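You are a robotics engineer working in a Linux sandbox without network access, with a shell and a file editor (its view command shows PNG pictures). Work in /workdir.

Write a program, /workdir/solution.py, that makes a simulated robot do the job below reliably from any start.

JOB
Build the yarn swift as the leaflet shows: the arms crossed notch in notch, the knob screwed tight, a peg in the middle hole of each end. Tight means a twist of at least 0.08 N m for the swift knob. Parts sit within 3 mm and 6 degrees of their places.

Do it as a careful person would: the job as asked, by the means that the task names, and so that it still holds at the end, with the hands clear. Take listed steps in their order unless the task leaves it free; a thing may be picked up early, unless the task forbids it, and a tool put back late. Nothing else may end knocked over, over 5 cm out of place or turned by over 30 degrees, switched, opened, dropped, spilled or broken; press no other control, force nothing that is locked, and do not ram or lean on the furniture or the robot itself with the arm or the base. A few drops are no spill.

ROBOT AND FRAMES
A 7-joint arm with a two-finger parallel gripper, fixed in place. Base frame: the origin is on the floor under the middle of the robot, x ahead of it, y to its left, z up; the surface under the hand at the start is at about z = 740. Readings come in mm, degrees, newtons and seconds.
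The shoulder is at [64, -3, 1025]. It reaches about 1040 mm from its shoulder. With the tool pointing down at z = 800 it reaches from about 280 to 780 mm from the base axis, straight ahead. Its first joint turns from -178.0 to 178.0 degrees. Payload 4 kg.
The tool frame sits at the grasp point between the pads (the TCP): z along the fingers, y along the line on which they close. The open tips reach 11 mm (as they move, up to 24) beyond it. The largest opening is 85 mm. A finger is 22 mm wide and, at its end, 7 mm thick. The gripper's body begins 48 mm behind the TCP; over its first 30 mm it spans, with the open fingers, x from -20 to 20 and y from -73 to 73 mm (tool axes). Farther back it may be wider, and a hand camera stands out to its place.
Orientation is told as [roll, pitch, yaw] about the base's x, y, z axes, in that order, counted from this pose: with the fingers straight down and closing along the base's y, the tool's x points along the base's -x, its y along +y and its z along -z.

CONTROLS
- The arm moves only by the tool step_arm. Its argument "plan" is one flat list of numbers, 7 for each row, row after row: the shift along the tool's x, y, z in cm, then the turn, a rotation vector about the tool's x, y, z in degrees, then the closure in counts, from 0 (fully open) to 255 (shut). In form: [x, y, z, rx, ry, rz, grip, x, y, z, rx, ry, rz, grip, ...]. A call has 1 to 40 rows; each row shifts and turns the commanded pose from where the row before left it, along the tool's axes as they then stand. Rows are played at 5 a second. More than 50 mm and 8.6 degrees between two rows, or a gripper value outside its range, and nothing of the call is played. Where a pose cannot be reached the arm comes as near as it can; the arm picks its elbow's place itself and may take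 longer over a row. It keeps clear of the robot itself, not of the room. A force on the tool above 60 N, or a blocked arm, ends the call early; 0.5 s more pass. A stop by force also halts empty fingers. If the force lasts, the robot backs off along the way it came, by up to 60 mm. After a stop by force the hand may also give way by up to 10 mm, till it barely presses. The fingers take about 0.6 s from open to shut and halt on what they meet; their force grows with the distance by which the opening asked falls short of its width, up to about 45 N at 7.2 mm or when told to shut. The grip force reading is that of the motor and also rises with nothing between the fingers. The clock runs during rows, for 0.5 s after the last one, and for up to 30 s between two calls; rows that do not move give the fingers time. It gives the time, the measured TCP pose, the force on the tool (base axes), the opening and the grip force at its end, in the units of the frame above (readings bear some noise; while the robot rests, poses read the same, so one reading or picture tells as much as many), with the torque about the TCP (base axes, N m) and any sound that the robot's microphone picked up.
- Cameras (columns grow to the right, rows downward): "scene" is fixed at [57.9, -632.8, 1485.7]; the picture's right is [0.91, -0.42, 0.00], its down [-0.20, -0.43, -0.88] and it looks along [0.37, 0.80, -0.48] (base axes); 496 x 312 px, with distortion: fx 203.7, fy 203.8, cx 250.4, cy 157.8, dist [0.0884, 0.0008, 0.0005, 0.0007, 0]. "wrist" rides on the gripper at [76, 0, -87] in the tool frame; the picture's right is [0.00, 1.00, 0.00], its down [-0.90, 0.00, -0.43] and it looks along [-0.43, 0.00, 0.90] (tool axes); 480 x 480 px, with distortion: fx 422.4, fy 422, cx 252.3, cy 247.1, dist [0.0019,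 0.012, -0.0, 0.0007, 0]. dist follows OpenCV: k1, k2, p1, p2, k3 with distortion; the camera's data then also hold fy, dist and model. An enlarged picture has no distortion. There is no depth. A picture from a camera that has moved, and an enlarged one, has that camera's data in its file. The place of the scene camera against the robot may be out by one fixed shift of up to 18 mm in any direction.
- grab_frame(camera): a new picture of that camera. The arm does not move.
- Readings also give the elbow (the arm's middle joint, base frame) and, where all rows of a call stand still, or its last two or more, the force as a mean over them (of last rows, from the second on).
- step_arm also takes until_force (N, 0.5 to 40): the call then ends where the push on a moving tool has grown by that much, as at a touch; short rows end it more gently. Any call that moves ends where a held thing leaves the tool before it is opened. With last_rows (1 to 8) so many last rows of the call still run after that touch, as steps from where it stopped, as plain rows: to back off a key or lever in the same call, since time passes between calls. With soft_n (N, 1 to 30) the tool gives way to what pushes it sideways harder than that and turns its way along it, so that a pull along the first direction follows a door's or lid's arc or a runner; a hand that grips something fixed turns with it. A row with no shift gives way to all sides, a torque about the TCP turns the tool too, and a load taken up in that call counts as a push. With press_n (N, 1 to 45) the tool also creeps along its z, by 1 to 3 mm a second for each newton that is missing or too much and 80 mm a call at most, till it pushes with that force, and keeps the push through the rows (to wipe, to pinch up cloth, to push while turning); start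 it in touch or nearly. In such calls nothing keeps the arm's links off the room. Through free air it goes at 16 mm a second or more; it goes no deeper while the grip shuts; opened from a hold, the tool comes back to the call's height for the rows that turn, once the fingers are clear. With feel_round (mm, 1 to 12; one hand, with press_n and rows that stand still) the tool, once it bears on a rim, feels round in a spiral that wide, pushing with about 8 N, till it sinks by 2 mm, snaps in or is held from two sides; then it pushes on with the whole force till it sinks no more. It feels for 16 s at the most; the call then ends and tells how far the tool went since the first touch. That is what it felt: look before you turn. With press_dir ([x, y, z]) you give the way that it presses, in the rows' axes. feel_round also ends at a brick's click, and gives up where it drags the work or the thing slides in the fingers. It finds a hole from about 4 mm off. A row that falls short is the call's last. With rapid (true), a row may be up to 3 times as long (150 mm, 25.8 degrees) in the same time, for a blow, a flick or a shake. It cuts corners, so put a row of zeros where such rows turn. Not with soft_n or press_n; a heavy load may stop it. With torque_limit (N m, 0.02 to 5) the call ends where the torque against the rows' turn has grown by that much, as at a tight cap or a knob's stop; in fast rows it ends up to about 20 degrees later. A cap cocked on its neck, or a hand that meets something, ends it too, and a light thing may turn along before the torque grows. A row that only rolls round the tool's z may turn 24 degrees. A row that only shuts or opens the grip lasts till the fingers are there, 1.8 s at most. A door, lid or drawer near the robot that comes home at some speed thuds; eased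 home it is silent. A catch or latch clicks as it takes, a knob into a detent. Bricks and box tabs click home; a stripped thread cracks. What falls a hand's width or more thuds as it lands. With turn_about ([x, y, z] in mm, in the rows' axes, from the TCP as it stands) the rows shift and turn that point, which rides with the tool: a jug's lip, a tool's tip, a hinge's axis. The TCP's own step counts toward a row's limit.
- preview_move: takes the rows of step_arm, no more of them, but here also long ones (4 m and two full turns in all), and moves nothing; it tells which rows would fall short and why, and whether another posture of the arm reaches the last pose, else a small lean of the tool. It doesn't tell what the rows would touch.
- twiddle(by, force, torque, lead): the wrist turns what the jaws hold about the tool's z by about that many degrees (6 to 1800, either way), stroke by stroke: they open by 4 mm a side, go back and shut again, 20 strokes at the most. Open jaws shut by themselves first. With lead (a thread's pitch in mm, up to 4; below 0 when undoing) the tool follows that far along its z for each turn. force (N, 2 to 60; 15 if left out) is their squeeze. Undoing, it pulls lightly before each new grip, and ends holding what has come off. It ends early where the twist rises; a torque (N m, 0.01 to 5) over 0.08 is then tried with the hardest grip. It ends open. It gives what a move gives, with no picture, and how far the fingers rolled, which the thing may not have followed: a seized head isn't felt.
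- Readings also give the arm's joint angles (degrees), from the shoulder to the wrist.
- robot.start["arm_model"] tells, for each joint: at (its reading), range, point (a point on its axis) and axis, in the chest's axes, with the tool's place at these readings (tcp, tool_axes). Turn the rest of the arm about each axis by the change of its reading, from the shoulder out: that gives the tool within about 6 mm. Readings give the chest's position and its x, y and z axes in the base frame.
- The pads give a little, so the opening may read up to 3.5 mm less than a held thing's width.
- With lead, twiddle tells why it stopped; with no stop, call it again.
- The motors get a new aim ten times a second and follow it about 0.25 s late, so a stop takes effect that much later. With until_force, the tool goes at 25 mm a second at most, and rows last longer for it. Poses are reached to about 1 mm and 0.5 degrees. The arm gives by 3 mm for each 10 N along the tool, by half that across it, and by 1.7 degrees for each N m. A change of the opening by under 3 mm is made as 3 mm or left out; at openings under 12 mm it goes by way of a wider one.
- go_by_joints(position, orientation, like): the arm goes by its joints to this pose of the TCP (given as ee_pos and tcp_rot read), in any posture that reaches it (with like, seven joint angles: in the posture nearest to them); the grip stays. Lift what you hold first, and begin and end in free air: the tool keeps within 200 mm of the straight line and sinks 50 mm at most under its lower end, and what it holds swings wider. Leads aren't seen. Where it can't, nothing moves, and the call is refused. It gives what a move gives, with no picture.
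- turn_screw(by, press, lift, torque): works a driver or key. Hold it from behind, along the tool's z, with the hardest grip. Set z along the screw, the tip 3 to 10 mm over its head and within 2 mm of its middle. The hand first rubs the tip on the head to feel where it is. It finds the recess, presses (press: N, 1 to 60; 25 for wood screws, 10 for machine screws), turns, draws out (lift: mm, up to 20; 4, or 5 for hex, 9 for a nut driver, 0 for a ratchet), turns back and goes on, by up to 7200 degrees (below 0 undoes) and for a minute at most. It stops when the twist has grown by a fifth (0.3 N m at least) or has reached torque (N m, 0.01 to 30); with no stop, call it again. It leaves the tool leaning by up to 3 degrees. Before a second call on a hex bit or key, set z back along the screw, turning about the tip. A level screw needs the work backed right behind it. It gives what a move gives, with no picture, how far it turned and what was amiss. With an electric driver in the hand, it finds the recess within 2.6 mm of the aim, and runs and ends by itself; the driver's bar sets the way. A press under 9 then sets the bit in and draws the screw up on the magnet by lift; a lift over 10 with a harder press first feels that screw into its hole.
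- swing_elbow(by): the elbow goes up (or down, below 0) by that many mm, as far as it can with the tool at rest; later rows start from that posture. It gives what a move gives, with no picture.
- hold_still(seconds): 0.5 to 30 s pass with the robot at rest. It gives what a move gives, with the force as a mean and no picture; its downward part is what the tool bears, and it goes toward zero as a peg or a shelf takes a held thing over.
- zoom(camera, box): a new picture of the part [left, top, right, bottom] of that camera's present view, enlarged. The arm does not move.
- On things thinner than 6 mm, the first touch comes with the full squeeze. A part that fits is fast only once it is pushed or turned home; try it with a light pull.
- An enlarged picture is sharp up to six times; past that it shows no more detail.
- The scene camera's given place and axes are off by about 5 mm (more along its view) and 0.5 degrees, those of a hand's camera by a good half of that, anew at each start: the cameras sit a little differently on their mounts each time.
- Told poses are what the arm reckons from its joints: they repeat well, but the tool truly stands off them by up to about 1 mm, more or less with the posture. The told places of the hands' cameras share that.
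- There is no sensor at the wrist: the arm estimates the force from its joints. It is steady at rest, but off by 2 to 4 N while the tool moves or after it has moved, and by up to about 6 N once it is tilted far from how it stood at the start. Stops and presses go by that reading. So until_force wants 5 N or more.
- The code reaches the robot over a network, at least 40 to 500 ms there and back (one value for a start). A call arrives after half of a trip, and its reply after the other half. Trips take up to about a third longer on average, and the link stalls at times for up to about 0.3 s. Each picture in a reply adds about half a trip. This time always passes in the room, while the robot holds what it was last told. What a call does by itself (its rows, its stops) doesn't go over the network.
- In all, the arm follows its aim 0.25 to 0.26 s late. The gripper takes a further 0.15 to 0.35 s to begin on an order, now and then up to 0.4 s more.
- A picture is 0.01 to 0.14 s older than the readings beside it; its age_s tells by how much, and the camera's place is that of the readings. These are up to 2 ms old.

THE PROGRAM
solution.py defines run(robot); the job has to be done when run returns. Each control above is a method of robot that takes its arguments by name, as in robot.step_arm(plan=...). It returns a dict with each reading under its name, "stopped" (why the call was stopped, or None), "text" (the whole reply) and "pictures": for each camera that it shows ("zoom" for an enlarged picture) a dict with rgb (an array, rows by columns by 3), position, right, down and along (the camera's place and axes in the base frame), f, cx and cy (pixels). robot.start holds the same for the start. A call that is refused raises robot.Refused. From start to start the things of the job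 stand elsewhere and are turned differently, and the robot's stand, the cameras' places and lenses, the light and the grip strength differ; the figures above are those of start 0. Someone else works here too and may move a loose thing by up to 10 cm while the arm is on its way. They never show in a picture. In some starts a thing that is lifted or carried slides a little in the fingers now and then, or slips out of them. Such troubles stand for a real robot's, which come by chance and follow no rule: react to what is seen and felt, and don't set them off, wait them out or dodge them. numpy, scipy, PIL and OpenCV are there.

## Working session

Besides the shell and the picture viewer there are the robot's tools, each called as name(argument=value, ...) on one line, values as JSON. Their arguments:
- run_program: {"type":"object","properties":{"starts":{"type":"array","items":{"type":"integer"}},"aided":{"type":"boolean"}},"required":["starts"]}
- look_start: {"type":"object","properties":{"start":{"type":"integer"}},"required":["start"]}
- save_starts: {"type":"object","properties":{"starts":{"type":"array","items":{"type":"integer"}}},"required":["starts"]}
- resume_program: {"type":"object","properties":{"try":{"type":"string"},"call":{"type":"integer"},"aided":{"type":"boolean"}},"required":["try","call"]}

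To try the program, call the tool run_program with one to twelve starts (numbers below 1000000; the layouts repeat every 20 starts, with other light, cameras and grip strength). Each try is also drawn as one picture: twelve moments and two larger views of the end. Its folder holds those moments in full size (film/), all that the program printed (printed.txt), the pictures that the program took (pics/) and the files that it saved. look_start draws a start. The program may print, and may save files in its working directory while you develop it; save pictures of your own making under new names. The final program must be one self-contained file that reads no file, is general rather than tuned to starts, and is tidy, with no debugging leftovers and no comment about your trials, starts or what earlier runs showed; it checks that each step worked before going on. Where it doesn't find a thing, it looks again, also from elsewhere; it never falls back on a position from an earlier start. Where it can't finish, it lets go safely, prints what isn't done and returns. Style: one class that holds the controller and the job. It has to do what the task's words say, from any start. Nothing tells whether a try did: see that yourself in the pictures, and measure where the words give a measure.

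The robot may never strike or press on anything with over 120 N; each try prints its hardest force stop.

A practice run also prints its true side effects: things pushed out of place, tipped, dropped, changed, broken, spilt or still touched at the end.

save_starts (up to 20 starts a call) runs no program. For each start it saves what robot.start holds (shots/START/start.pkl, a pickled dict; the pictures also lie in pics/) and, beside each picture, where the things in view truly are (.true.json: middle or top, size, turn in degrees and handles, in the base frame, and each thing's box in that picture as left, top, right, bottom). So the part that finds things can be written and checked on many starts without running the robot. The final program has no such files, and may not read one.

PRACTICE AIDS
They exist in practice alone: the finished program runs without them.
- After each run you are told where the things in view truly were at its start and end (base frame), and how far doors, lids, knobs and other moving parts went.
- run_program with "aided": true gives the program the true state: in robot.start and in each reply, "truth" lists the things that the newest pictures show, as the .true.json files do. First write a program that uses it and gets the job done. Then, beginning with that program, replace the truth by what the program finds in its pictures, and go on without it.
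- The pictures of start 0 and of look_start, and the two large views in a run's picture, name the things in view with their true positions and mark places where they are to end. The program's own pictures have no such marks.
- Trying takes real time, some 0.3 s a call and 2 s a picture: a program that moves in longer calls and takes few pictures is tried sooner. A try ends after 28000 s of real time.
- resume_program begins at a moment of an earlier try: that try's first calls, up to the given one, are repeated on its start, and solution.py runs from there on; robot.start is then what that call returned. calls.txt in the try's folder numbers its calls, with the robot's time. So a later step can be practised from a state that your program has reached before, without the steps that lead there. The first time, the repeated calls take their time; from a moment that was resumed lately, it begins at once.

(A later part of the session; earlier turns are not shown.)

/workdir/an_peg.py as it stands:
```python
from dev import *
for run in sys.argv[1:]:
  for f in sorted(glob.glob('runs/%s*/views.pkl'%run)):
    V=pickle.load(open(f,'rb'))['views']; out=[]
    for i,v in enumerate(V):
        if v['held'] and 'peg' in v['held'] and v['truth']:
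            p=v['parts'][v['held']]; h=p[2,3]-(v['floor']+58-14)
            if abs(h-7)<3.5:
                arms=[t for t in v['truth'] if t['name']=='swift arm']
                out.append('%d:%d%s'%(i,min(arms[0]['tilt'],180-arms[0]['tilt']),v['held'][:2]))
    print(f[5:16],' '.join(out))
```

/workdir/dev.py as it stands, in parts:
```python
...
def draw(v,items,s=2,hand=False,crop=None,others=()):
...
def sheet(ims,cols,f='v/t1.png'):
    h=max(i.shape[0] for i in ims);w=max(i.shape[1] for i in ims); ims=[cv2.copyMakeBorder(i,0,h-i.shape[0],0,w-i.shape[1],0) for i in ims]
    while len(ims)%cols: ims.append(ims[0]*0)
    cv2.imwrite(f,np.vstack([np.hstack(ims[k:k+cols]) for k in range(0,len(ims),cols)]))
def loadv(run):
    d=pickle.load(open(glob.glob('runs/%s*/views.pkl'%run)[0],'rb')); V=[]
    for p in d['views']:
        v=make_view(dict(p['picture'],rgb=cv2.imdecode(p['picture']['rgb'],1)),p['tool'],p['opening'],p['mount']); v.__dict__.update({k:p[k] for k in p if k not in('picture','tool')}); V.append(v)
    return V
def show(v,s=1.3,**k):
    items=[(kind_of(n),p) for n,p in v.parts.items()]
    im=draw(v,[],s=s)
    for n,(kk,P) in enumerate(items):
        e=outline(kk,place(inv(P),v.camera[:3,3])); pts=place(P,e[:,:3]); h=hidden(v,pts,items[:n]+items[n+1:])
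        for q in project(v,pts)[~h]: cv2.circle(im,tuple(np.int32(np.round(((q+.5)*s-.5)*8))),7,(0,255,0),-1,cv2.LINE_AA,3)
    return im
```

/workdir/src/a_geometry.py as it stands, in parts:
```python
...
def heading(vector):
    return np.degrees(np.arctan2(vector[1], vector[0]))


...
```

```bash
cd /workdir && cat debug.py; cat h_x.py; grep -n "" runs/036_start3/log.txt | tail -70 | cut -c1-220
```

```text
# ================================================================ development wrapper
import pickle as _pk, time as _tm, traceback as _tb
np.set_printoptions(precision=2, suppress=True, linewidth=220)
_out = open('log.txt', 'w'); _views = []; _st = {'depth': 0, 'clock': 0, 'truth': None, 'n': 0}
def _log(*a): print('%6.1f' % _st['clock'], ' ' * _st['depth'], *a, file=_out, flush=True)
def _fmt(x):
    if isinstance(x, np.ndarray) and x.shape == (4, 4): return '<%s|%s>' % (' '.join('%.1f' % v for v in x[:3, 3]), ' '.join('%.1f' % v for v in tool_angles(x[:3, :3])))
    if isinstance(x, (str, int, float, bool, np.bool_)) or x is None: return str(x)
    return '.'
def _part(p): return '%s ax %s h %.1f' % (p[:3, 3], p[:3, 2] * 57.3, heading(p[:3, 0]))
def _truth(name, p):
    k = kind_of(name); m = place(p, MIDDLES[k])
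    T = [t for t in _st['truth'] or [] if 'swift ' + k == t['name']]
    if not T: return ''
    t = min(T, key=lambda t: norm(m - t['centre']) + (5 * abs(t['tilt'] - tilt_of(p)) / 180))
    return 'err %s tilt %s yaw %s' % ((m - t['centre']).round(1), t['tilt'], t['yaw'])
def _wrap(n):
    f = getattr(SwiftBuilder, n)
    def g(self, *a, **k):
        _log(n, *[_fmt(x) for x in a]); _st['depth'] += 1
        try: r = f(self, *a, **k)
        except Exception as e:
            _st['depth'] -= 1
            if not getattr(e, '_seen', 0): _log('!!', n, repr(e), '' if isinstance(e, (RuntimeError,)) else _tb.format_exc()); e._seen = 1
            raise
        _st['depth'] -= 1
        if n in ('feel_to', 'settle'): _log('  =', r, difference(self.tool, a[0]), 'F', self.force)
        elif n == 'check_hold': _log('  in hand', self.in_hand[:3, 3], self.in_hand[:3, 2] * 57.3, 'sc %.2f' % _st['fit'].score, 'w', self.opening, _truth(self.held, self.parts[self.held]))
        elif n == 'calibrate_camera': _log('  mount', self.mount[:3, 3], self.floor)
        elif n in ('confirm', 'refit'): _log('  =', r, 'sc %.2f n %.0f' % (_st['fit'].score, _st['fit'].amount), *([_part(self.parts[a[0]]), _truth(a[0], self.parts[a[0]])] if a[0] in self.parts else []))
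        elif n == 'sight_hole':
            u = unit((r - self.parts[a[0]][:3, 3]) * FLAT); d = self.parts[self.held][:3, 3] - r
            _log('  PEG rel r %.2f t %.2f z %.2f mouth z %.2f sc %.2f' % (d @ u, d @ np.cross(Z, u), d[2], r[2] - self.floor - 58, _st['fit'].score), [min(t['tilt'], 180 - t['tilt']) for t in _st['truth'] or [] if t['name'] == 'swift arm'])
        elif r is not None: _log('  =', _fmt(r))
        return r
    setattr(SwiftBuilder, n, g)
for _n in ('survey find confirm find_pegs calibrate_camera look_round grasp plan lift release put_down park fit_arm fit_knob fit_peg start_thread tighten '
           'sight_hole insert_peg uncover turn_cross take feel_to settle check_hold refit unwind let_go').split() + globals().get('MORE', []):
    if hasattr(SwiftBuilder, _n): _wrap(_n)
_fit = fit
def fit(*a, **k):
    r = _fit(*a, **k); _st['fit'] = r; return r
_rough = SwiftBuilder.rough_fits
def _r(self, name, views, guesses):
    r = _rough(self, name, views, guesses)
    if r: _st['fit'] = r[0]; _log('rough', name, len(views), ' '.join('%.2f' % f.score for f in r[:4]), _part(r[0].pose))
    return r
SwiftBuilder.rough_fits = _r
_note = SwiftBuilder.note
def _n2(self, reply):
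    _st['clock'] = reply.get('clock', 0); _st['truth'] = reply.get('truth') or _st['truth']
    if reply.get('stopped') or reply.get('heard'): _log('STOP', (reply.get('stopped') or '').split(';')[0], reply.get('heard'), reply['ee_pos'], reply['ft_force'], reply.get('fingers rolled', ''))
    if _st['clock'] > globals().get('LIMIT', 1500): raise SystemError('too long')
    return _note(self, reply)
SwiftBuilder.note = _n2
def _look(self, point=None, width=None):
    if width is None: d = self.robot.grab_frame(camera='wrist'); p = d['pictures']['wrist']
    else:
        whole = make_view(self.robot.start["pictures"]["wrist"], self.tool, self.opening, self.mount)
        d = self.robot.zoom(camera='wrist', box=box_round(whole, point, width)); p = d['pictures']['zoom']
    _st['truth'] = d.get('truth') or _st['truth']
    _views.append(dict(picture=dict(p, rgb=cv2.imencode('.png', np.uint8(p['rgb']))[1]), tool=self.tool, opening=self.opening, mount=self.mount, parts=dict(self.parts), held=self.held,
                       in_hand=self.in_hand, truth=_st['truth'], floor=self.floor, board=self.board, block=self.block, tight=self.tight, clock=_st['clock']))
    _log('LOOK', len(_views) - 1, _fmt(self.tool), width or '')
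    return make_view(p, self.tool, self.opening, self.mount)
SwiftBuilder.look = _look
def run(robot):
    try:
        if 'STATE' in globals():
            import base64
            S = _pk.loads(base64.b64decode(STATE)); st = robot.start
            st['arm_model'] = S.pop('model'); st['chest position'] = S.pop('chest')
            st['pictures'] = robot.grab_frame(camera='wrist')['pictures']
            b = SwiftBuilder(robot); b.__dict__.update(S); b.surveyed = b.calibrated = True
            b.asked = 0 if b.held else b.opening; b.note(st)
        else: b = SwiftBuilder(robot)
        if 'HOOK' in globals() and HOOK(b): return
        b.run()
    except Exception: _log(_tb.format_exc()); print('CRASH')
    finally:
        _pk.dump(dict(views=_views, model=robot.start['arm_model'], chest=robot.start['chest position']), open('views.pkl', 'wb')); _log('cpu', _tm.process_time())
LIMIT = 5000
def HOOK(b):
    arm, end = "upper arm", -1
    def both():
        v = b.look()
        c = project(v, b.hole(arm, end)[:3, 3] + Z * 14)
        box = [int(c[0] - 110), int(c[1] - 130), int(c[0] + 110), int(c[1] + 90)]
        d = b.robot.zoom(camera="wrist", box=box)
        return [v, make_view(d['pictures']['zoom'], b.tool, b.opening, b.mount)]
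    def state():
        return [(t['centre'], t['tilt']) for t in _st['truth'] if t['name'] == 'swift peg' and t['centre'][2] > 825]
    v = b.look(); b.check_hold(v); b.refit(arm, [v], (0.5, 0.5, 0.05, 2, 2, 3), 8)
    wanted = b.tool.copy(); A = b.parts[arm].copy(); u = A[:3, 0] * end; M = np.array([u, np.cross(Z, u), Z])
    def seating(rise):
        hole = b.hole(arm, end)
        return shifted(onto_axis(wanted @ b.in_hand, hole) @ inv(b.in_hand), hole[:3, 2] * rise)
    def rep(tag):
        V = both(); f = fit(V, 'arm', A, (0.5, 0.5, 0.05, 1.5, 1.5, 3), 3, b.others(arm))
        _log('##', tag, M @ (place(f.pose, [150 * end, 0, -9]) - place(A, [150 * end, 0, -9])), 'tool', M @ difference(b.tool, seating(PIN_LENGTH))[:3], tool_angles(b.tool[:3, :3]), '%.2f' % f.score, state())
    for k in range(3): rep('far'); b.note(b.robot.hold_still(seconds=15))
    b.travel(seating(PIN_LENGTH + 16)); rep('16')
    for k in range(4):
        b.move(seating(PIN_LENGTH + 5), 3); rep('5 down')
        b.move(seating(PIN_LENGTH + 1.5), 3); rep('1.5 down')
        b.move(seating(PIN_LENGTH + 5), 0.5); rep('5 up')
        b.move(seating(PIN_LENGTH + 16), 3); rep('16 up')
    return True
1259:1592.0    rough second peg 1 0.60 0.55 0.55 0.53 [612.13 436.26 800.55] ax [-50.59  14.4  -22.72] h -17.6
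1260:1592.0    rough second peg 1 0.60 0.54 0.52 0.43 [462.15 358.31 800.34] ax [ 24.48  46.18 -23.5 ] h -119.7
1261:1592.0    rough second peg 1 0.44 [490.84 456.8  748.84] ax [ 2.92  3.83 57.1 ] h -0.1
1262:1592.0    rough second peg 1 0.32 [545.   624.35 748.71] ax [-2.05 -0.13 57.26] h -0.0
1263:1592.0    rough second peg 1 0.21 [523.31 567.68 748.56] ax [-0.01 -2.73 57.23] h -0.0
1264:1592.0    rough second peg 1 0.55 [469.77 494.72 750.31] ax [ 3.6   0.42 57.18] h -0.0
1265:1592.0    rough second peg 1 0.41 [391.32 502.54 748.47] ax [ 2.47 -0.16 57.25] h 0.0
1266:1592.0    rough second peg 1 0.49 [355.67 621.17 749.46] ax [ 5.12 -1.84 57.04] h 0.1
1267:1592.0    rough second peg 1 0.19 [405.35 553.63 793.65] ax [-2.02  3.1  57.18] h -13.4
1268:1592.0    rough second peg 1 0.16 0.15 [401.95 558.26 749.62] ax [ 1.29 -0.86 57.28] h -13.5
1269:1592.0    confirm second peg .
1270:1597.6     LOOK 278 <550.4 405.3 954.6|-140.4 25.0 0.3> 170
1271:1601.3    !! confirm SystemError('too long') Traceback (most recent call last):
1272:  File "solution.py", line 1632, in g
1273:    try: r = f(self, *a, **k)
1274:             ~^^^^^^^^^^^^^^^
1275:  File "solution.py", line 971, in confirm
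1276:    views = list(self.looks(*wishes[:1 + self.calibrated], width={"knob": 110, "peg": 170}.get(kind)))
1277:  File "solution.py", line 870, in looks
1278:    self.travel(tool)
1279:    ~~~~~~~~~~~^^^^^^
1280:  File "solution.py", line 778, in travel
1281:    stopped = self.follow(poses)
1282:  File "solution.py", line 721, in follow
1283:    stopped = self.note(self.robot.step_arm(plan=np.ravel(rows[first:first + 40]).tolist(), **options))
1284:  File "solution.py", line 1664, in _n2
1285:    if _st['clock'] > globals().get('LIMIT', 1500): raise SystemError('too long')
1286:                                                    ^^^^^^^^^^^^^^^^^^^^^^^^^^^^^
1287:SystemError: too long
1288:
1289:1601.3  Traceback (most recent call last):
1290:  File "solution.py", line 1689, in run
1291:    b.run()
1292:    ~~~~~^^
1293:  File "solution.py", line 1591, in run
1294:    self.look_round(self.handled)
1295:    ~~~~~~~~~~~~~~~^^^^^^^^^^^^^^
1296:  File "solution.py", line 1632, in g
1297:    try: r = f(self, *a, **k)
1298:             ~^^^^^^^^^^^^^^^
1299:  File "solution.py", line 1101, in look_round
1300:    self.seek(name)
1301:    ~~~~~~~~~^^^^^^
1302:  File "solution.py", line 1015, in seek
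1303:    self.find(name)
1304:    ~~~~~~~~~^^^^^^
1305:  File "solution.py", line 1632, in g
1306:    try: r = f(self, *a, **k)
1307:             ~^^^^^^^^^^^^^^^
1308:  File "solution.py", line 1007, in find
1309:    if self.confirm(name, [found.pose for found in fits[:10]]):
1310:       ~~~~~~~~~~~~^^^^^^^^^^^^^^^^^^^^^^^^^^^^^^^^^^^^^^^^^^^
1311:  File "solution.py", line 1632, in g
1312:    try: r = f(self, *a, **k)
1313:             ~^^^^^^^^^^^^^^^
1314:  File "solution.py", line 971, in confirm
1315:    views = list(self.looks(*wishes[:1 + self.calibrated], width={"knob": 110, "peg": 170}.get(kind)))
1316:  File "solution.py", line 870, in looks
1317:    self.travel(tool)
1318:    ~~~~~~~~~~~^^^^^^
1319:  File "solution.py", line 778, in travel
1320:    stopped = self.follow(poses)
1321:  File "solution.py", line 721, in follow
1322:    stopped = self.note(self.robot.step_arm(plan=np.ravel(rows[first:first + 40]).tolist(), **options))
1323:  File "solution.py", line 1664, in _n2
1324:    if _st['clock'] > globals().get('LIMIT', 1500): raise SystemError('too long')
1325:                                                    ^^^^^^^^^^^^^^^^^^^^^^^^^^^^^
1326:SystemError: too long
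1327:
1328:1601.3  cpu 268.82374533
```

```bash
cd /workdir && cat > t6.py <<'E'
from dev import *
for run,ids in (('036_start3',(113,114,115)),):
    V=loadv(run)
    print([ (i,round(V[i].clock)) for i in ids])
    sheet([show(V[i],1.2) for i in ids],3)
    v=V[ids[0]]
    for n,p in v.parts.items(): print(n,p[:3,3],heading(p[:3,0]))
    for t in v.truth:
        if t['name'].startswith('swift'): print(t['name'],t['centre'],t['yaw'],t['tilt'])
E
python t6.py; grep -n "look_round" runs/036_start8/log.txt runs/036_start2/log.txt runs/036_start6/log.txt runs/036_start3/log.txt| head -20
```

```text
[(113, 728), (114, 730), (115, 733)]
foot [514.84 459.05 749.36] -0.0010711374123465046
lower arm [515.06 458.81 798.37] -44.955937887697814
first peg [413.17 349.2  793.37] -17.777242137436062
second peg [408.91 564.79 793.37] -17.52095084885541
third peg [617.46 568.9  793.37] -17.606804471250815
fourth peg [621.21 352.82 793.37] -17.502011729209006
knob [515.3  459.31 809.11] -114.69505213124383
upper arm [515.32 459.05 798.37] -132.91763131726205
swift arm [515.0, 459.0, 798.0] 139.0 0
swift arm [515.0, 459.0, 798.0] 47.0 180
swift peg [402.0, 558.0, 845.0] 152.0 0
swift peg [413.0, 350.0, 845.0] -107.0 0
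swift peg [629.0, 361.0, 845.0] -134.0 0
swift peg [575.0, 521.0, 815.0] -41.0 90
swift knob [515.0, 459.0, 822.0] -54.0 0
swift foot [515.0, 459.0, 785.0] -45.0 0
runs/036_start8/log.txt:184: 242.6  look_round upper arm
runs/036_start8/log.txt:596: 845.2  look_round
runs/036_start8/log.txt:788:1069.5  look_round
runs/036_start2/log.txt:498: 669.7  look_round
runs/036_start6/log.txt:470: 655.7  look_round
runs/036_start3/log.txt:176: 209.5  look_round upper arm
runs/036_start3/log.txt:580: 722.5  look_round
runs/036_start3/log.txt:690: 842.7  look_round upper arm
runs/036_start3/log.txt:1294:    self.look_round(self.handled)
runs/036_start3/log.txt:1299:  File "solution.py", line 1101, in look_round
```

View /workdir/v/t1.png

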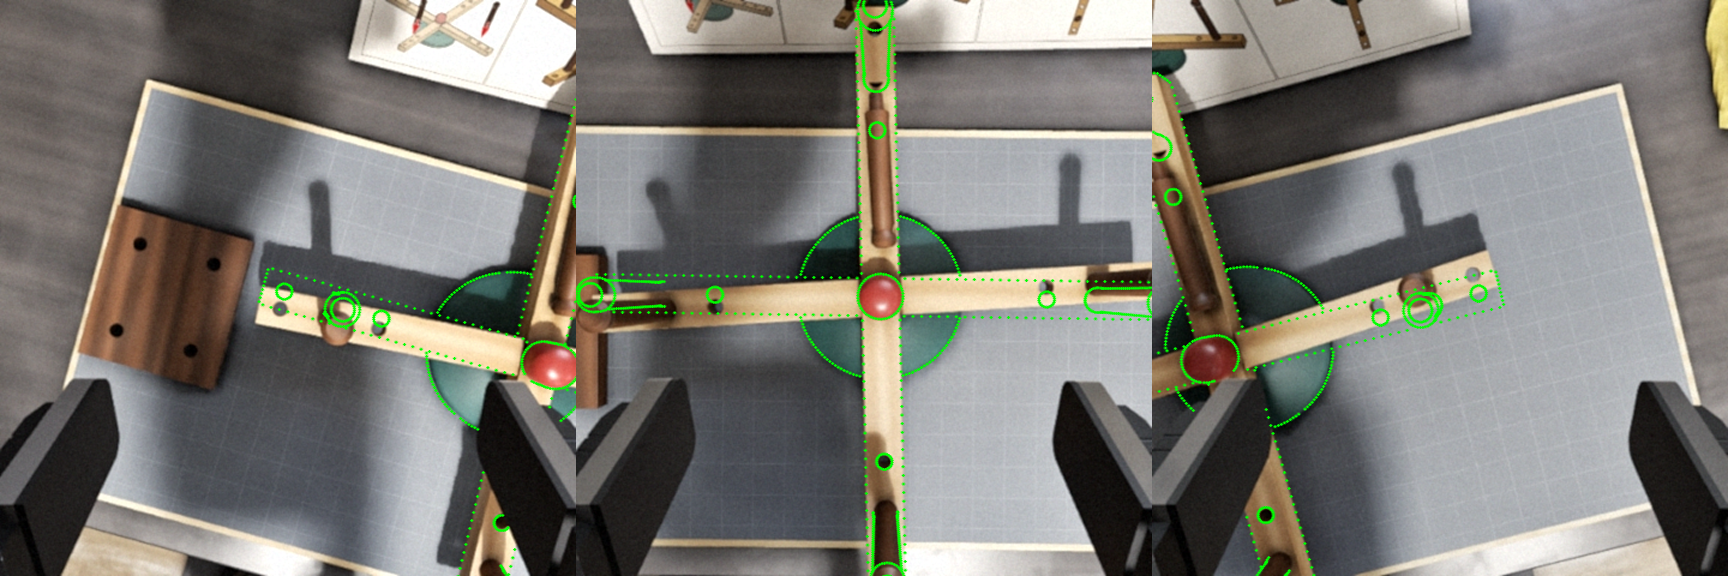

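```bash
cd /workdir && sed -n 555,600p runs/036_start3/log.txt | cut -c1-200; cat > t6.py <<'E'
from dev import *
V=loadv('036_start3')
for i in range(100,116):
    v=V[i]
    print(i,round(v.clock),[(t['centre'],t['tilt']) for t in v.truth if t['name']=='swift peg'],[(t['yaw'],t['tilt']) for t in v.truth if t['name']=='swift arm'])
E
python t6.py; grep -n "" runs/036_start3/calls.txt | awk '$2>700 && $2<730' | cut -c1-200 | head -30
```

```text
 695.0       in hand [-28.41  -0.19  59.86] [ 24.28   0.16 -51.9 ] sc 0.86 w 16.3 err [-0.6 -0.5  0.5] tilt 0 yaw -90.0
 695.0      PEG rel r -0.34 t -0.32 z -1.94 mouth z 0.12 sc 0.93 [0, 0]
 697.1    sight_hole upper arm 1 3
 697.1     LOOK 107 <451.4 323.5 868.9|-90.1 25.2 -0.1> 
 697.1     LOOK 108 <451.4 323.5 868.9|-90.1 25.2 -0.1> 95
 697.1     check_hold .
 697.1       in hand [-28.43  -0.16  59.91] [ 24.26   0.13 -51.91] sc 0.87 w 16.3 err [-0.7 -0.8  0.6] tilt 0 yaw -90.0
 697.1      PEG rel r -0.40 t -0.19 z -3.76 mouth z -1.02 sc 0.92 [0, 2]
 699.4    sight_hole upper arm 1 3
 699.4     LOOK 109 <451.2 323.9 864.5|-90.1 24.9 0.4> 
 699.4     LOOK 110 <451.2 323.9 864.5|-90.1 24.9 0.4> 95
 699.4     check_hold .
 699.4       in hand [-29.29  -0.22  59.41] [ 25.49   0.22 -51.32] sc 0.84 w 16.3 err [ 0.3 -0.3  0.3] tilt 1 yaw -90.0
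 699.4      PEG rel r 0.50 t -0.18 z -8.91 mouth z -0.17 sc 0.94 [0, 0]
 701.6     = True
 701.6   release
 705.4    LOOK 111 <451.6 322.3 930.9|-89.6 26.3 0.4> 
 705.4     = .
 705.4   refit first peg . . 4
 705.4     = True sc 0.88 n 136 [452.22 322.68 793.32] ax [-0.07  0.37 57.3 ] h -44.8 err [ 0.2 -1.   0.3] tilt 0 yaw -89.0
 705.4  turn_cross -17.5267327471348
 710.0   feel_to <479.2 382.3 815.4|-115.1 0.0 0.0>
 713.8     = True [-0.48  0.15 -0.67  0.31  0.19 -0.06] F [0.0, -1.2, -0.1]
 722.5   LOOK 112 <455.9 398.3 886.0|-134.0 0.1 0.1> 
 722.5    = True
 722.5  look_round
 727.5   LOOK 113 <378.9 555.4 1051.4|-119.9 25.0 -0.1> 
 730.5   LOOK 114 <493.8 439.8 1050.8|-134.7 25.0 -0.1> 
 733.4   LOOK 115 <611.1 326.6 1050.6|-149.3 24.9 -0.2> 
 733.4   find first peg
 737.7    LOOK 116 <401.0 324.7 1101.5|-136.9 25.1 0.1> 
 737.7    rough first peg 1 0.48 0.39 0.38 0.37 [317.44 528.99 815.47] ax [-33.9   38.09 -26.14] h -46.1
 737.7    rough first peg 1 0.40 0.31 0.30 0.23 [310.15 552.61 774.49] ax [33.38 46.53  2.02] h 53.5
 737.7    rough first peg 1 0.53 0.47 0.45 0.45 [567.07 450.55 758.48] ax [11.31 56.15 -1.4 ] h -101.0
 737.7    rough first peg 1 0.45 0.44 0.43 0.42 [601.86 538.42 759.43] ax [-55.16 -15.38  -2.04] h 15.9
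 737.7    rough first peg 1 0.64 [406.69 346.34 750.93] ax [ 2.37  1.7  57.23] h -0.1
 737.7    rough first peg 1 0.31 [439.02 577.29 749.24] ax [ 0.54  0.99 57.29] h -0.0
 737.7    rough first peg 1 0.22 [632.84 403.61 749.01] ax [ 1.56  2.34 57.23] h 0.0
 737.7    rough first peg 1 0.31 [410.77 522.04 748.24] ax [-3.74  5.5  56.91] h 0.2
 737.7    rough first peg 1 0.86 [412.4  347.63 790.42] ax [ 0.46  1.1  57.29] h -13.7
 737.7    rough first peg 1 0.72 0.64 [410.22 348.43 855.92] ax [ -2.75   3.99 -57.09] h -13.7
 737.7    confirm first peg .
 743.0     LOOK 117 <391.4 329.3 1054.0|-135.4 24.9 0.1> 170
 747.1     LOOK 118 <395.3 409.4 1046.2|-75.4 0.1 0.0> 170
 747.1     rough first peg 2 0.60 [413.83 349.22 793.64] ax [-0.23  0.21 57.3 ] h -13.6
 747.1     rough first peg 2 0.60 0.39 [413.82 349.22 793.65] ax [-0.23  0.21 57.3 ] h -13.4
100 687 [([382.0, 528.0, 845.0], 0), ([451.0, 324.0, 879.0], 0), ([649.0, 390.0, 845.0], 0), ([580.0, 595.0, 845.0], 0)] [(153.0, 0), (65.0, 180)]
101 691 [([382.0, 528.0, 845.0], 0), ([452.0, 324.0, 864.0], 0), ([649.0, 390.0, 845.0], 0), ([580.0, 595.0, 845.0], 0)] [(153.0, 0), (65.0, 180)]
102 691 [([382.0, 528.0, 845.0], 0), ([452.0, 324.0, 864.0], 0), ([649.0, 390.0, 845.0], 0), ([580.0, 595.0, 845.0], 0)] [(153.0, 0), (65.0, 180)]
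103 693 [([382.0, 528.0, 845.0], 0), ([451.0, 324.0, 860.0], 0), ([649.0, 390.0, 845.0], 0), ([580.0, 595.0, 845.0], 0)] [(153.0, 0), (65.0, 180)]
104 693 [([382.0, 528.0, 845.0], 0), ([451.0, 324.0, 860.0], 0), ([649.0, 390.0, 845.0], 0), ([580.0, 595.0, 845.0], 0)] [(153.0, 0), (65.0, 180)]
105 695 [([382.0, 528.0, 845.0], 0), ([452.0, 324.0, 857.0], 0), ([649.0, 390.0, 845.0], 0), ([580.0, 594.0, 846.0], 0)] [(153.0, 0), (65.0, 180)]
106 695 [([382.0, 528.0, 845.0], 0), ([452.0, 324.0, 857.0], 0), ([649.0, 390.0, 845.0], 0), ([580.0, 594.0, 846.0], 0)] [(153.0, 0), (65.0, 180)]
107 697 [([382.0, 527.0, 845.0], 0), ([452.0, 324.0, 854.0], 0), ([649.0, 391.0, 845.0], 0), ([579.0, 593.0, 850.0], 2)] [(153.0, 0), (65.0, 178)]
108 697 [([382.0, 527.0, 845.0], 0), ([452.0, 324.0, 854.0], 0), ([649.0, 391.0, 845.0], 0), ([579.0, 593.0, 850.0], 2)] [(153.0, 0), (65.0, 178)]
109 699 [([380.0, 525.0, 845.0], 0), ([451.0, 324.0, 850.0], 1), ([650.0, 393.0, 845.0], 0), ([554.0, 536.0, 815.0], 90)] [(154.0, 0), (65.0, 180)]
110 699 [([380.0, 525.0, 845.0], 0), ([451.0, 324.0, 850.0], 1), ([650.0, 393.0, 845.0], 0), ([554.0, 536.0, 815.0], 90)] [(154.0, 0), (65.0, 180)]
111 705 [([380.0, 525.0, 845.0], 0), ([452.0, 324.0, 845.0], 0), ([650.0, 393.0, 845.0], 0), ([554.0, 536.0, 815.0], 90)] [(154.0, 0), (65.0, 180)]
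112 722 [([402.0, 558.0, 845.0], 0), ([413.0, 350.0, 845.0], 0), ([629.0, 361.0, 845.0], 0), ([575.0, 521.0, 815.0], 90)] [(139.0, 0), (47.0, 180)]
113 728 [([402.0, 558.0, 845.0], 0), ([413.0, 350.0, 845.0], 0), ([629.0, 361.0, 845.0], 0), ([575.0, 521.0, 815.0], 90)] [(139.0, 0), (47.0, 180)]
114 730 [([402.0, 558.0, 845.0], 0), ([413.0, 350.0, 845.0], 0), ([629.0, 361.0, 845.0], 0), ([575.0, 521.0, 815.0], 90)] [(139.0, 0), (47.0, 180)]
115 733 [([402.0, 558.0, 845.0], 0), ([413.0, 350.0, 845.0], 0), ([629.0, 361.0, 845.0], 0), ([575.0, 521.0, 815.0], 90)] [(139.0, 0), (47.0, 180)]
312:312 701.6 s step_arm
313:313 702.8 s step_arm
314:314 703.8 s step_arm
315:315 705.4 s step_arm
316:316 705.4 s grab_frame
317:317 706.9 s step_arm
318:318 710.0 s step_arm
319:319 713.8 s step_arm
320:320 714.9 s step_arm
321:321 719.7 s step_arm
322:322 720.9 s step_arm
323:323 722.5 s step_arm
324:324 722.6 s grab_frame
325:325 724.1 s step_arm
326:326 727.5 s step_arm
327:327 727.6 s grab_frame
```

```bash
cd /workdir && cat > t6.py <<'E'
from dev import *
V=loadv('036_start3')
sheet([show(V[i],1.0) for i in (103,105,107,109)]+[draw(V[i],[],s=480/V[i].rgb.shape[0]) for i in (104,106,108,110)],4)
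print(V[104].rgb.shape)
E
python t6.py
```

```text
(480, 480, 3)
```

View /workdir/v/t1.png

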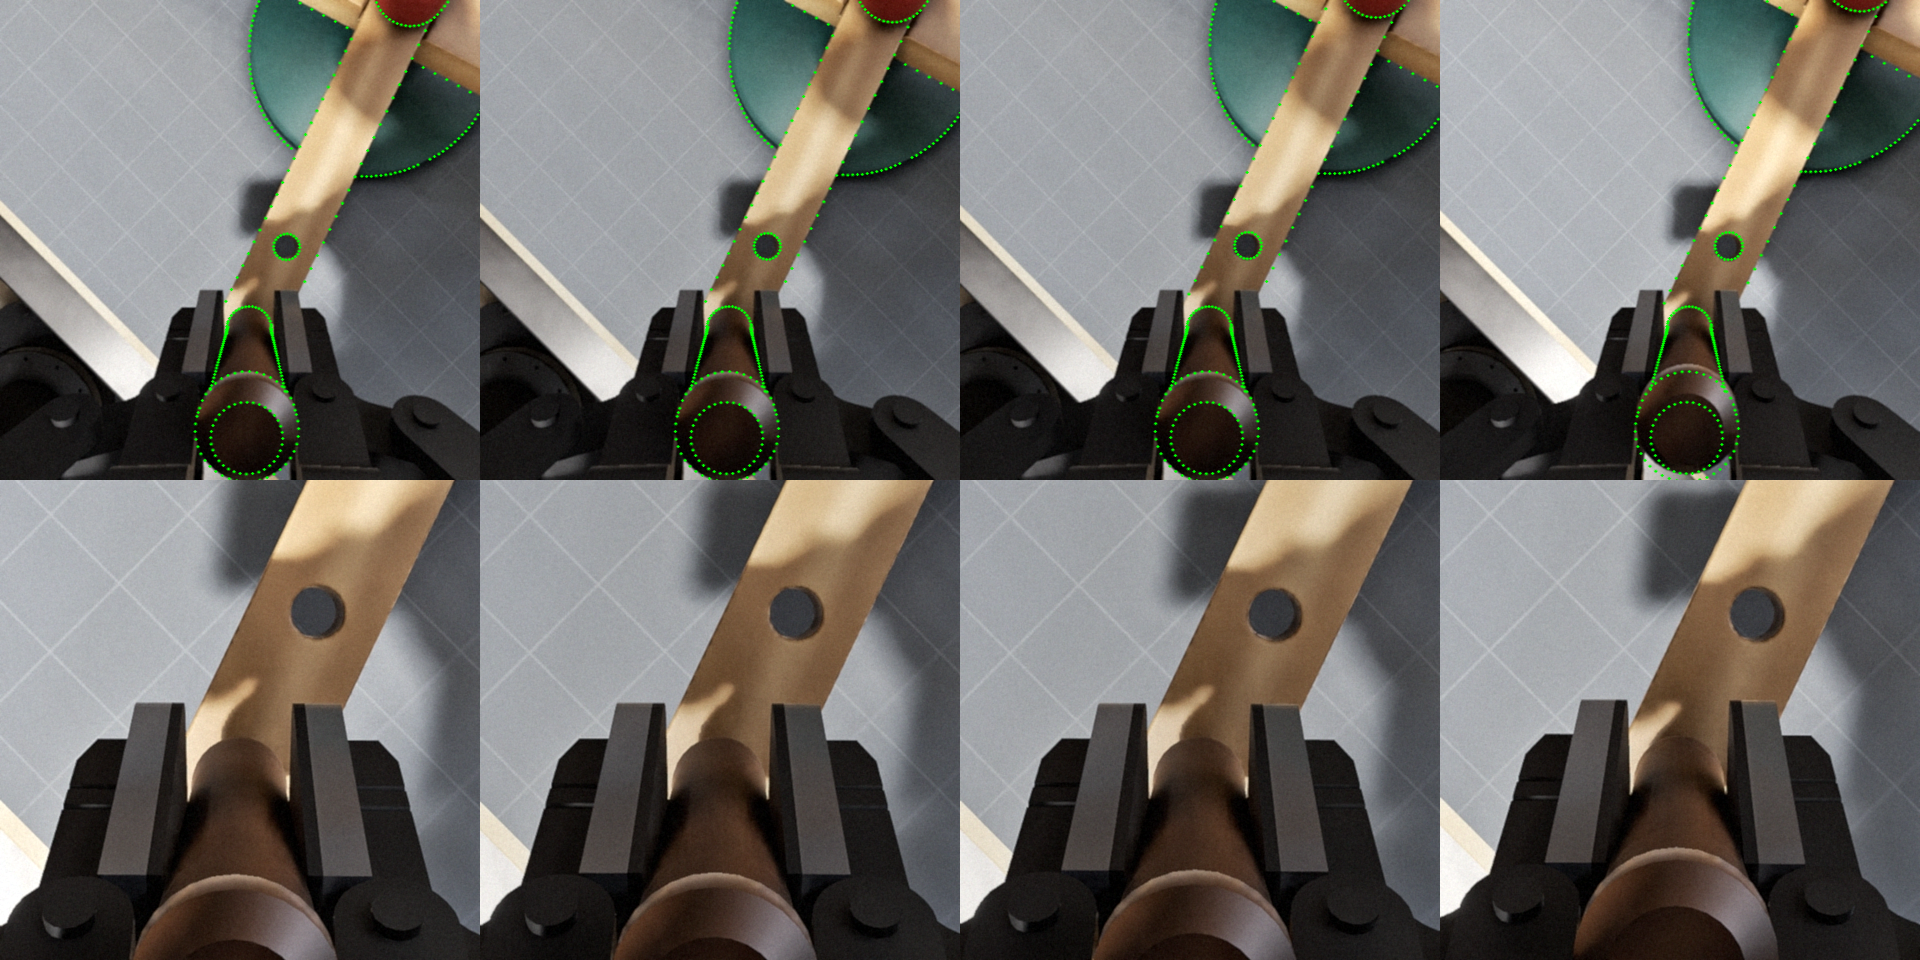

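```bash
cd /workdir && ls -la --time-style=full-iso exp_*.py an_peg.py | cut -c25-; cat exp_drop.py; cat exp_rel.py; for r in runs/0[12]*; do echo $r $(head -c 100 $r/printed.txt 2>/dev/null | tr '\n' ' '); done | tail -32
```

```text
  532 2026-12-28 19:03:44.355355077 +0000 an_peg.py
 4209 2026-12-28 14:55:16.691152711 +0000 exp_carry.py
 2609 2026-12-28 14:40:46.009557012 +0000 exp_drop.py
 1931 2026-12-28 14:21:29.178640779 +0000 exp_rel.py
 1786 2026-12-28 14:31:16.394665547 +0000 exp_rock.py
import json
def G(w): return int(round(255*(1-w/85.)))
def run(robot):
    B.show=lambda s,t:None
    b=B(robot); rng=np.random.default_rng(int(abs(b.p[0]*10))); out=open('exp.txt','w')
    u=np.array([1,-1,0])/2**.5; v=np.array([1,1,0])/2**.5; Z=np.array([0,0,1.]); H=np.array([1,1,0.])
    def T(n): return [t for t in b.d['truth'] if n in t['name']]
    b.jump(np.array([400,380,1150.]),rot(-135,25)); b.pic(); b.go(b.cp,g=G(36))
    pegs=[np.array(t['centre'])*H for t in T('peg')]; pegs.sort(key=lambda p:p@v-p@u*.1)
    n=0
    for pg in pegs:
        R=rot(-135,25); b.go(b.cp*H+Z*1000,g=G(36)); b.jump(pg+Z*1000,R); b.go(pg+Z*900)
        b.go(pg+Z*826,step=12,hold=2); b.grip(255); b.go(pg+Z*850,step=5,hold=2); b.go(pg+Z*1000)
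        b.jump(pg*0+np.mean(pegs,0)+250*u-100*v+Z*1000,R); b.pic(); b.go(b.cp)
        A=[t for t in T('swift arm') if t['tilt']>90][0]; e=np.array([np.cos(np.radians(A['yaw'])),np.sin(np.radians(A['yaw'])),0])
        h=np.array(A['centre'])*H+150*e*np.sign(e@u)
        R=rot(-150,25); b.jump(h+Z*1000,R); b.go(h+Z*850,hold=2); b.pic(); b.go(b.cp)
        def P():
            c=[t for t in T('peg') if np.hypot(*(np.array(t['centre'])-h)[:2])<12 and t['centre'][2]>795]
            return c[0] if c else None
        if not P(): print('lost',file=out); continue
        b.go(b.cp+(h-P()['centre'])*H,hold=2); h=b.cp*H
        d=b.go(h+Z*830,step=2,until_force=8)
        if b.p[2]>833: b.go(h+Z*830,step=2,until_force=8)
        if b.p[2]>833: print('miss',file=out); b.go(h+Z*900); b.go(h+Z*900+150*v); b.go(h+Z*830+150*v); b.grip(0); continue
        z0=829
        while n<N:
            n+=1
            f=dict(h=float(rng.choice(HS)),light=int(rng.integers(2)),op=int(rng.choice([21,36])),tilt=float(rng.choice(TS)))
            if f['light']: b.grip(G(14.5))
            ax=R[:,1]; Q=Rot.from_rotvec(ax*np.radians(f['tilt'])).as_matrix(); piv=h+Z*767
            b.go(piv+Q@(h+Z*(z0+f['h'])-piv),Q@R,step=2,hold=1); s0=P(); f['z']=round(b.p[2]-z0,1); f['gf']=b.d['grasp_force']; a0=[t['centre'] for t in T('swift arm')]
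            if not s0: print('gone while held',file=out); break
            b.grip(G(f['op'])); b.go(h+Z*829,R,hold=1); s1=P()
            f['lost']=int(not s1 or s1['tilt']>5); f['dy']=(s1['yaw']-s0['yaw']+180)%360-180 if s1 else None; f['yaw']=s0['yaw']
            f['da']=float(np.abs(np.array(a0)-[t['centre'] for t in T('swift arm')]).max())
            print(json.dumps(f),file=out,flush=True)
            if f['lost']: break
            z0=b.p[2]; b.grip(255); b.go(b.cp+Z*4)
        if n>=N: break
    b.grip(G(40)); b.go(b.cp+Z*100)
def G(w): return int(round(255*(1-w/85.)))
def run(robot):
    B.show=lambda s,t:None
    b=B(robot,MODEL); b.g=G(43); rng=np.random.default_rng(SEED); out=open('exp.txt','w')
    u=np.array([1,-1,0])/2**.5; v=np.array([1,1,0])/2**.5; Z=np.array([0,0,1.]); o=np.array([596.6,259.1,0]); ft=np.array([621.5,283.3,0])
    def S(): return [(t['name'][6:9],[int(x) for x in (t['centre'] if 'peg' in t['name'] else t['foot_top_z'])],int(t['yaw']),int(t['tilt'])) for t in b.d['truth'] if ('arm' in t['name'] or 'peg' in t['name']) and t['centre'][2]!=802]
    b.go(b.cp+Z*90,g=G(36))
    for (a,c),dr in zip(((-245,-30),(-305,-30),(-245,40),(-305,40)),(v,-v,u,-u)):
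        pg=o+a*u+c*v; R=rot(-135,25)
        b.jump(pg+Z*1000,R); b.go(pg+Z*900)
        b.go(pg+Z*826,step=12,hold=2); b.grip(255); dz=b.p[2]-826
        b.go(pg+Z*850,step=5,hold=2); b.go(pg+Z*1000)
        h=ft+150*dr; R=rot(np.degrees(np.arctan2(h[1],h[0]-60))-180,25)
        b.jump(h+Z*1000,R); b.pic(); b.go(b.cp,hold=1)
        T=[t for t in b.d['truth'] if 'arm' in t['name'] and (t['tilt']>90)==(abs(dr@v)>.5)][0]
        e=np.array([np.cos(np.radians(T['yaw'])),np.sin(np.radians(T['yaw'])),0]); e*=np.sign(e@dr); h=ft+150*e
        b.go(h+Z*888,step=20,hold=2)
        for k in range(N):
            off=np.r_[rng.uniform(-.5,.5,2),0]; hh=rng.uniform(*HR) if k<N-1 else 0
            b.go(h+off+Z*(869+dz+hh),step=2,hold=2); z=b.p[2]-869-dz; s0=S()
            b.grip(G(21)); s1=S(); b.go(b.cp,hold=4); s2=S()
            ch=len(s0)!=len(s2) or any(abs(x[2]-y[2])>2 or abs(x[3]-y[3])>1 for x,y in zip(s0,s1))
            print(np.round(dr,1)[:2],'h %.1f'%z,'KICK %s -> %s'%(s0,s1) if ch else '',file=out,flush=True)
            P=[x for x in s2 if x[0]=='peg' and np.hypot(*(x[1]-h)[:2])<15 and x[1][2]>835]
            if not P or k==N-1: break
            dz=b.p[2]-869
            b.grip(255); b.go(b.cp+Z*5,hold=1)
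        b.grip(G(40)); b.go(b.cp+Z*130)
runs/013_start7 jump [ 562.57 223.66 1134.03] [ 17.56 16.09 -0. 76.62 -12.37 65.32 30.43] 0.0 -> [563.0, 223
runs/014_start0 go [621. 282.6 929.8] -> [620.8, 282.5, 930.1] [-0.4, 0.8, -150.3] F [0.4, 0.0, 1.1] T [-0.05, -0.1
runs/015_start0 start [728.4 389.8 870.7] 16.3 arm [789, 807] -45 0 | arm [789, 807] -135 180 | peg [728, 178, 845]
runs/016_start0
runs/017_start0
runs/018_start1
runs/018_start2 Traceback (most recent call last): File "<frozen runpy>", line 203, in _run_module_as_main File
runs/018_start3
runs/018_start4
runs/019_start1
runs/019_start10
runs/019_start2
runs/019_start3 Traceback (most recent call last): File "<frozen runpy>", line 203, in _run_module_as_main File
runs/019_start4
runs/019_start5
runs/019_start6
runs/019_start7 Traceback (most recent call last): File "<frozen runpy>", line 203, in _run_module_as_main File
runs/019_start8
runs/019_start9
runs/020_start0 Trying again, as the knob does not go on the stud. Trying again, as the knob does not go on the stud
runs/021_start0
runs/022_start0
runs/023_start0 CRASH
runs/024_start1 Trying again, as the upper arm does not go on the stud. Trying again, as the upper arm is not where
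runs/024_start2 Giving up, as the foot is nowhere to be seen. Not done: the lower arm is not on the stud; the upper
runs/024_start3 Trying again, as the upper arm slipped out of the fingers. Trying again, as the upper arm cannot be
runs/024_start4 The swift is built.
runs/025_start1
runs/026_start1
runs/027_start1
runs/028_start1
runs/029_start1
```

```bash
cd /workdir && ls shots | head -30 | tr '\n' ' '; ls shots/3 shots/3/pics; ls runs/036_start3 runs/036_start3/film | head -30
```

```text
0 1 10 11 12 13 14 15 16 17 18 19 2 3 4 5 6 7 8 9 shots/3:
pics
start.pkl

shots/3/pics:
000_scene.json
000_scene.png
000_scene.true.json
000_wrist.json
000_wrist.png
000_wrist.true.json
runs/036_start3:
calls.txt
film
film.png
log.txt
pics
printed.txt
solution.py
views.pkl

runs/036_start3/film:
00_0s.png
01_52s.png
02_104s.png
03_149s.png
04_208s.png
05_302s.png
06_534s.png
07_738s.png
08_1025s.png
09_1206s.png
10_1412s.png
11_1601s.png
```

```bash
cd /workdir && for f in runs/*/exp.txt; do echo $f $(wc -l < $f); done; python - <<'E'
import json,glob,collections
R=[]
for f in glob.glob('/workdir/runs/*/exp.txt'):
    for l in open(f):
        if l.startswith('{'): R.append(dict(json.loads(l),f=f[14:25]))
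c=collections.defaultdict(list)
for r in R: c[(r['f'][:3],r.get('h'),r.get('tilt'),r.get('op'),r.get('light'))].append(r.get('lost'))
for k in sorted(c,key=str): print(k,len(c[k]),sum(x or 0 for x in c[k]))
E
python - <<'E'
import cv2,numpy as np
ims=[cv2.imread('/workdir/shots/%d/pics/000_scene.png'%k) for k in range(20)]
ims=[cv2.resize(i,(496,312)) for i in ims]
cv2.imwrite('/workdir/v/t1.png',np.vstack([np.hstack(ims[k:k+4]) for k in range(0,12,4)]))
E
```

```text
runs/016_start0/exp.txt 49
runs/017_start0/exp.txt 80
runs/018_start1/exp.txt 35
runs/018_start2/exp.txt 17
runs/018_start3/exp.txt 35
runs/018_start4/exp.txt 60
runs/019_start1/exp.txt 0
runs/019_start10/exp.txt 8
runs/019_start2/exp.txt 0
runs/019_start3/exp.txt 0
runs/019_start4/exp.txt 2
runs/019_start5/exp.txt 6
runs/019_start6/exp.txt 0
runs/019_start7/exp.txt 0
runs/019_start8/exp.txt 0
runs/019_start9/exp.txt 10
('018', -1.0, 0.0, 21, 0) 8 0
('018', -1.0, 0.0, 21, 1) 8 0
('018', -1.0, 0.0, 36, 0) 2 0
('018', -1.0, 0.0, 36, 1) 4 0
('018', -1.0, 1.5, 21, 1) 4 0
('018', -1.0, 1.5, 36, 0) 3 1
('018', -1.0, 1.5, 36, 1) 7 1
('018', 0.0, 0.0, 21, 0) 6 0
('018', 0.0, 0.0, 21, 1) 6 0
('018', 0.0, 0.0, 36, 0) 4 0
('018', 0.0, 0.0, 36, 1) 4 0
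('018', 0.0, 1.5, 21, 0) 6 1
('018', 0.0, 1.5, 36, 0) 3 0
('018', 0.0, 1.5, 36, 1) 2 0
('018', 1.0, 0.0, 21, 0) 4 0
('018', 1.0, 0.0, 21, 1) 7 0
('018', 1.0, 0.0, 36, 0) 7 0
('018', 1.0, 0.0, 36, 1) 10 0
('018', 1.0, 1.5, 21, 0) 6 0
('018', 1.0, 1.5, 21, 1) 3 0
('018', 1.0, 1.5, 36, 0) 1 1
('018', 1.0, 1.5, 36, 1) 1 0
('018', 3.0, 0.0, 21, 0) 2 0
('018', 3.0, 0.0, 21, 1) 7 0
('018', 3.0, 0.0, 36, 0) 10 0
('018', 3.0, 0.0, 36, 1) 7 1
('018', 3.0, 1.5, 21, 0) 3 1
('018', 3.0, 1.5, 21, 1) 3 0
('018', 3.0, 1.5, 36, 0) 2 1
('018', 3.0, 1.5, 36, 1) 1 1
```

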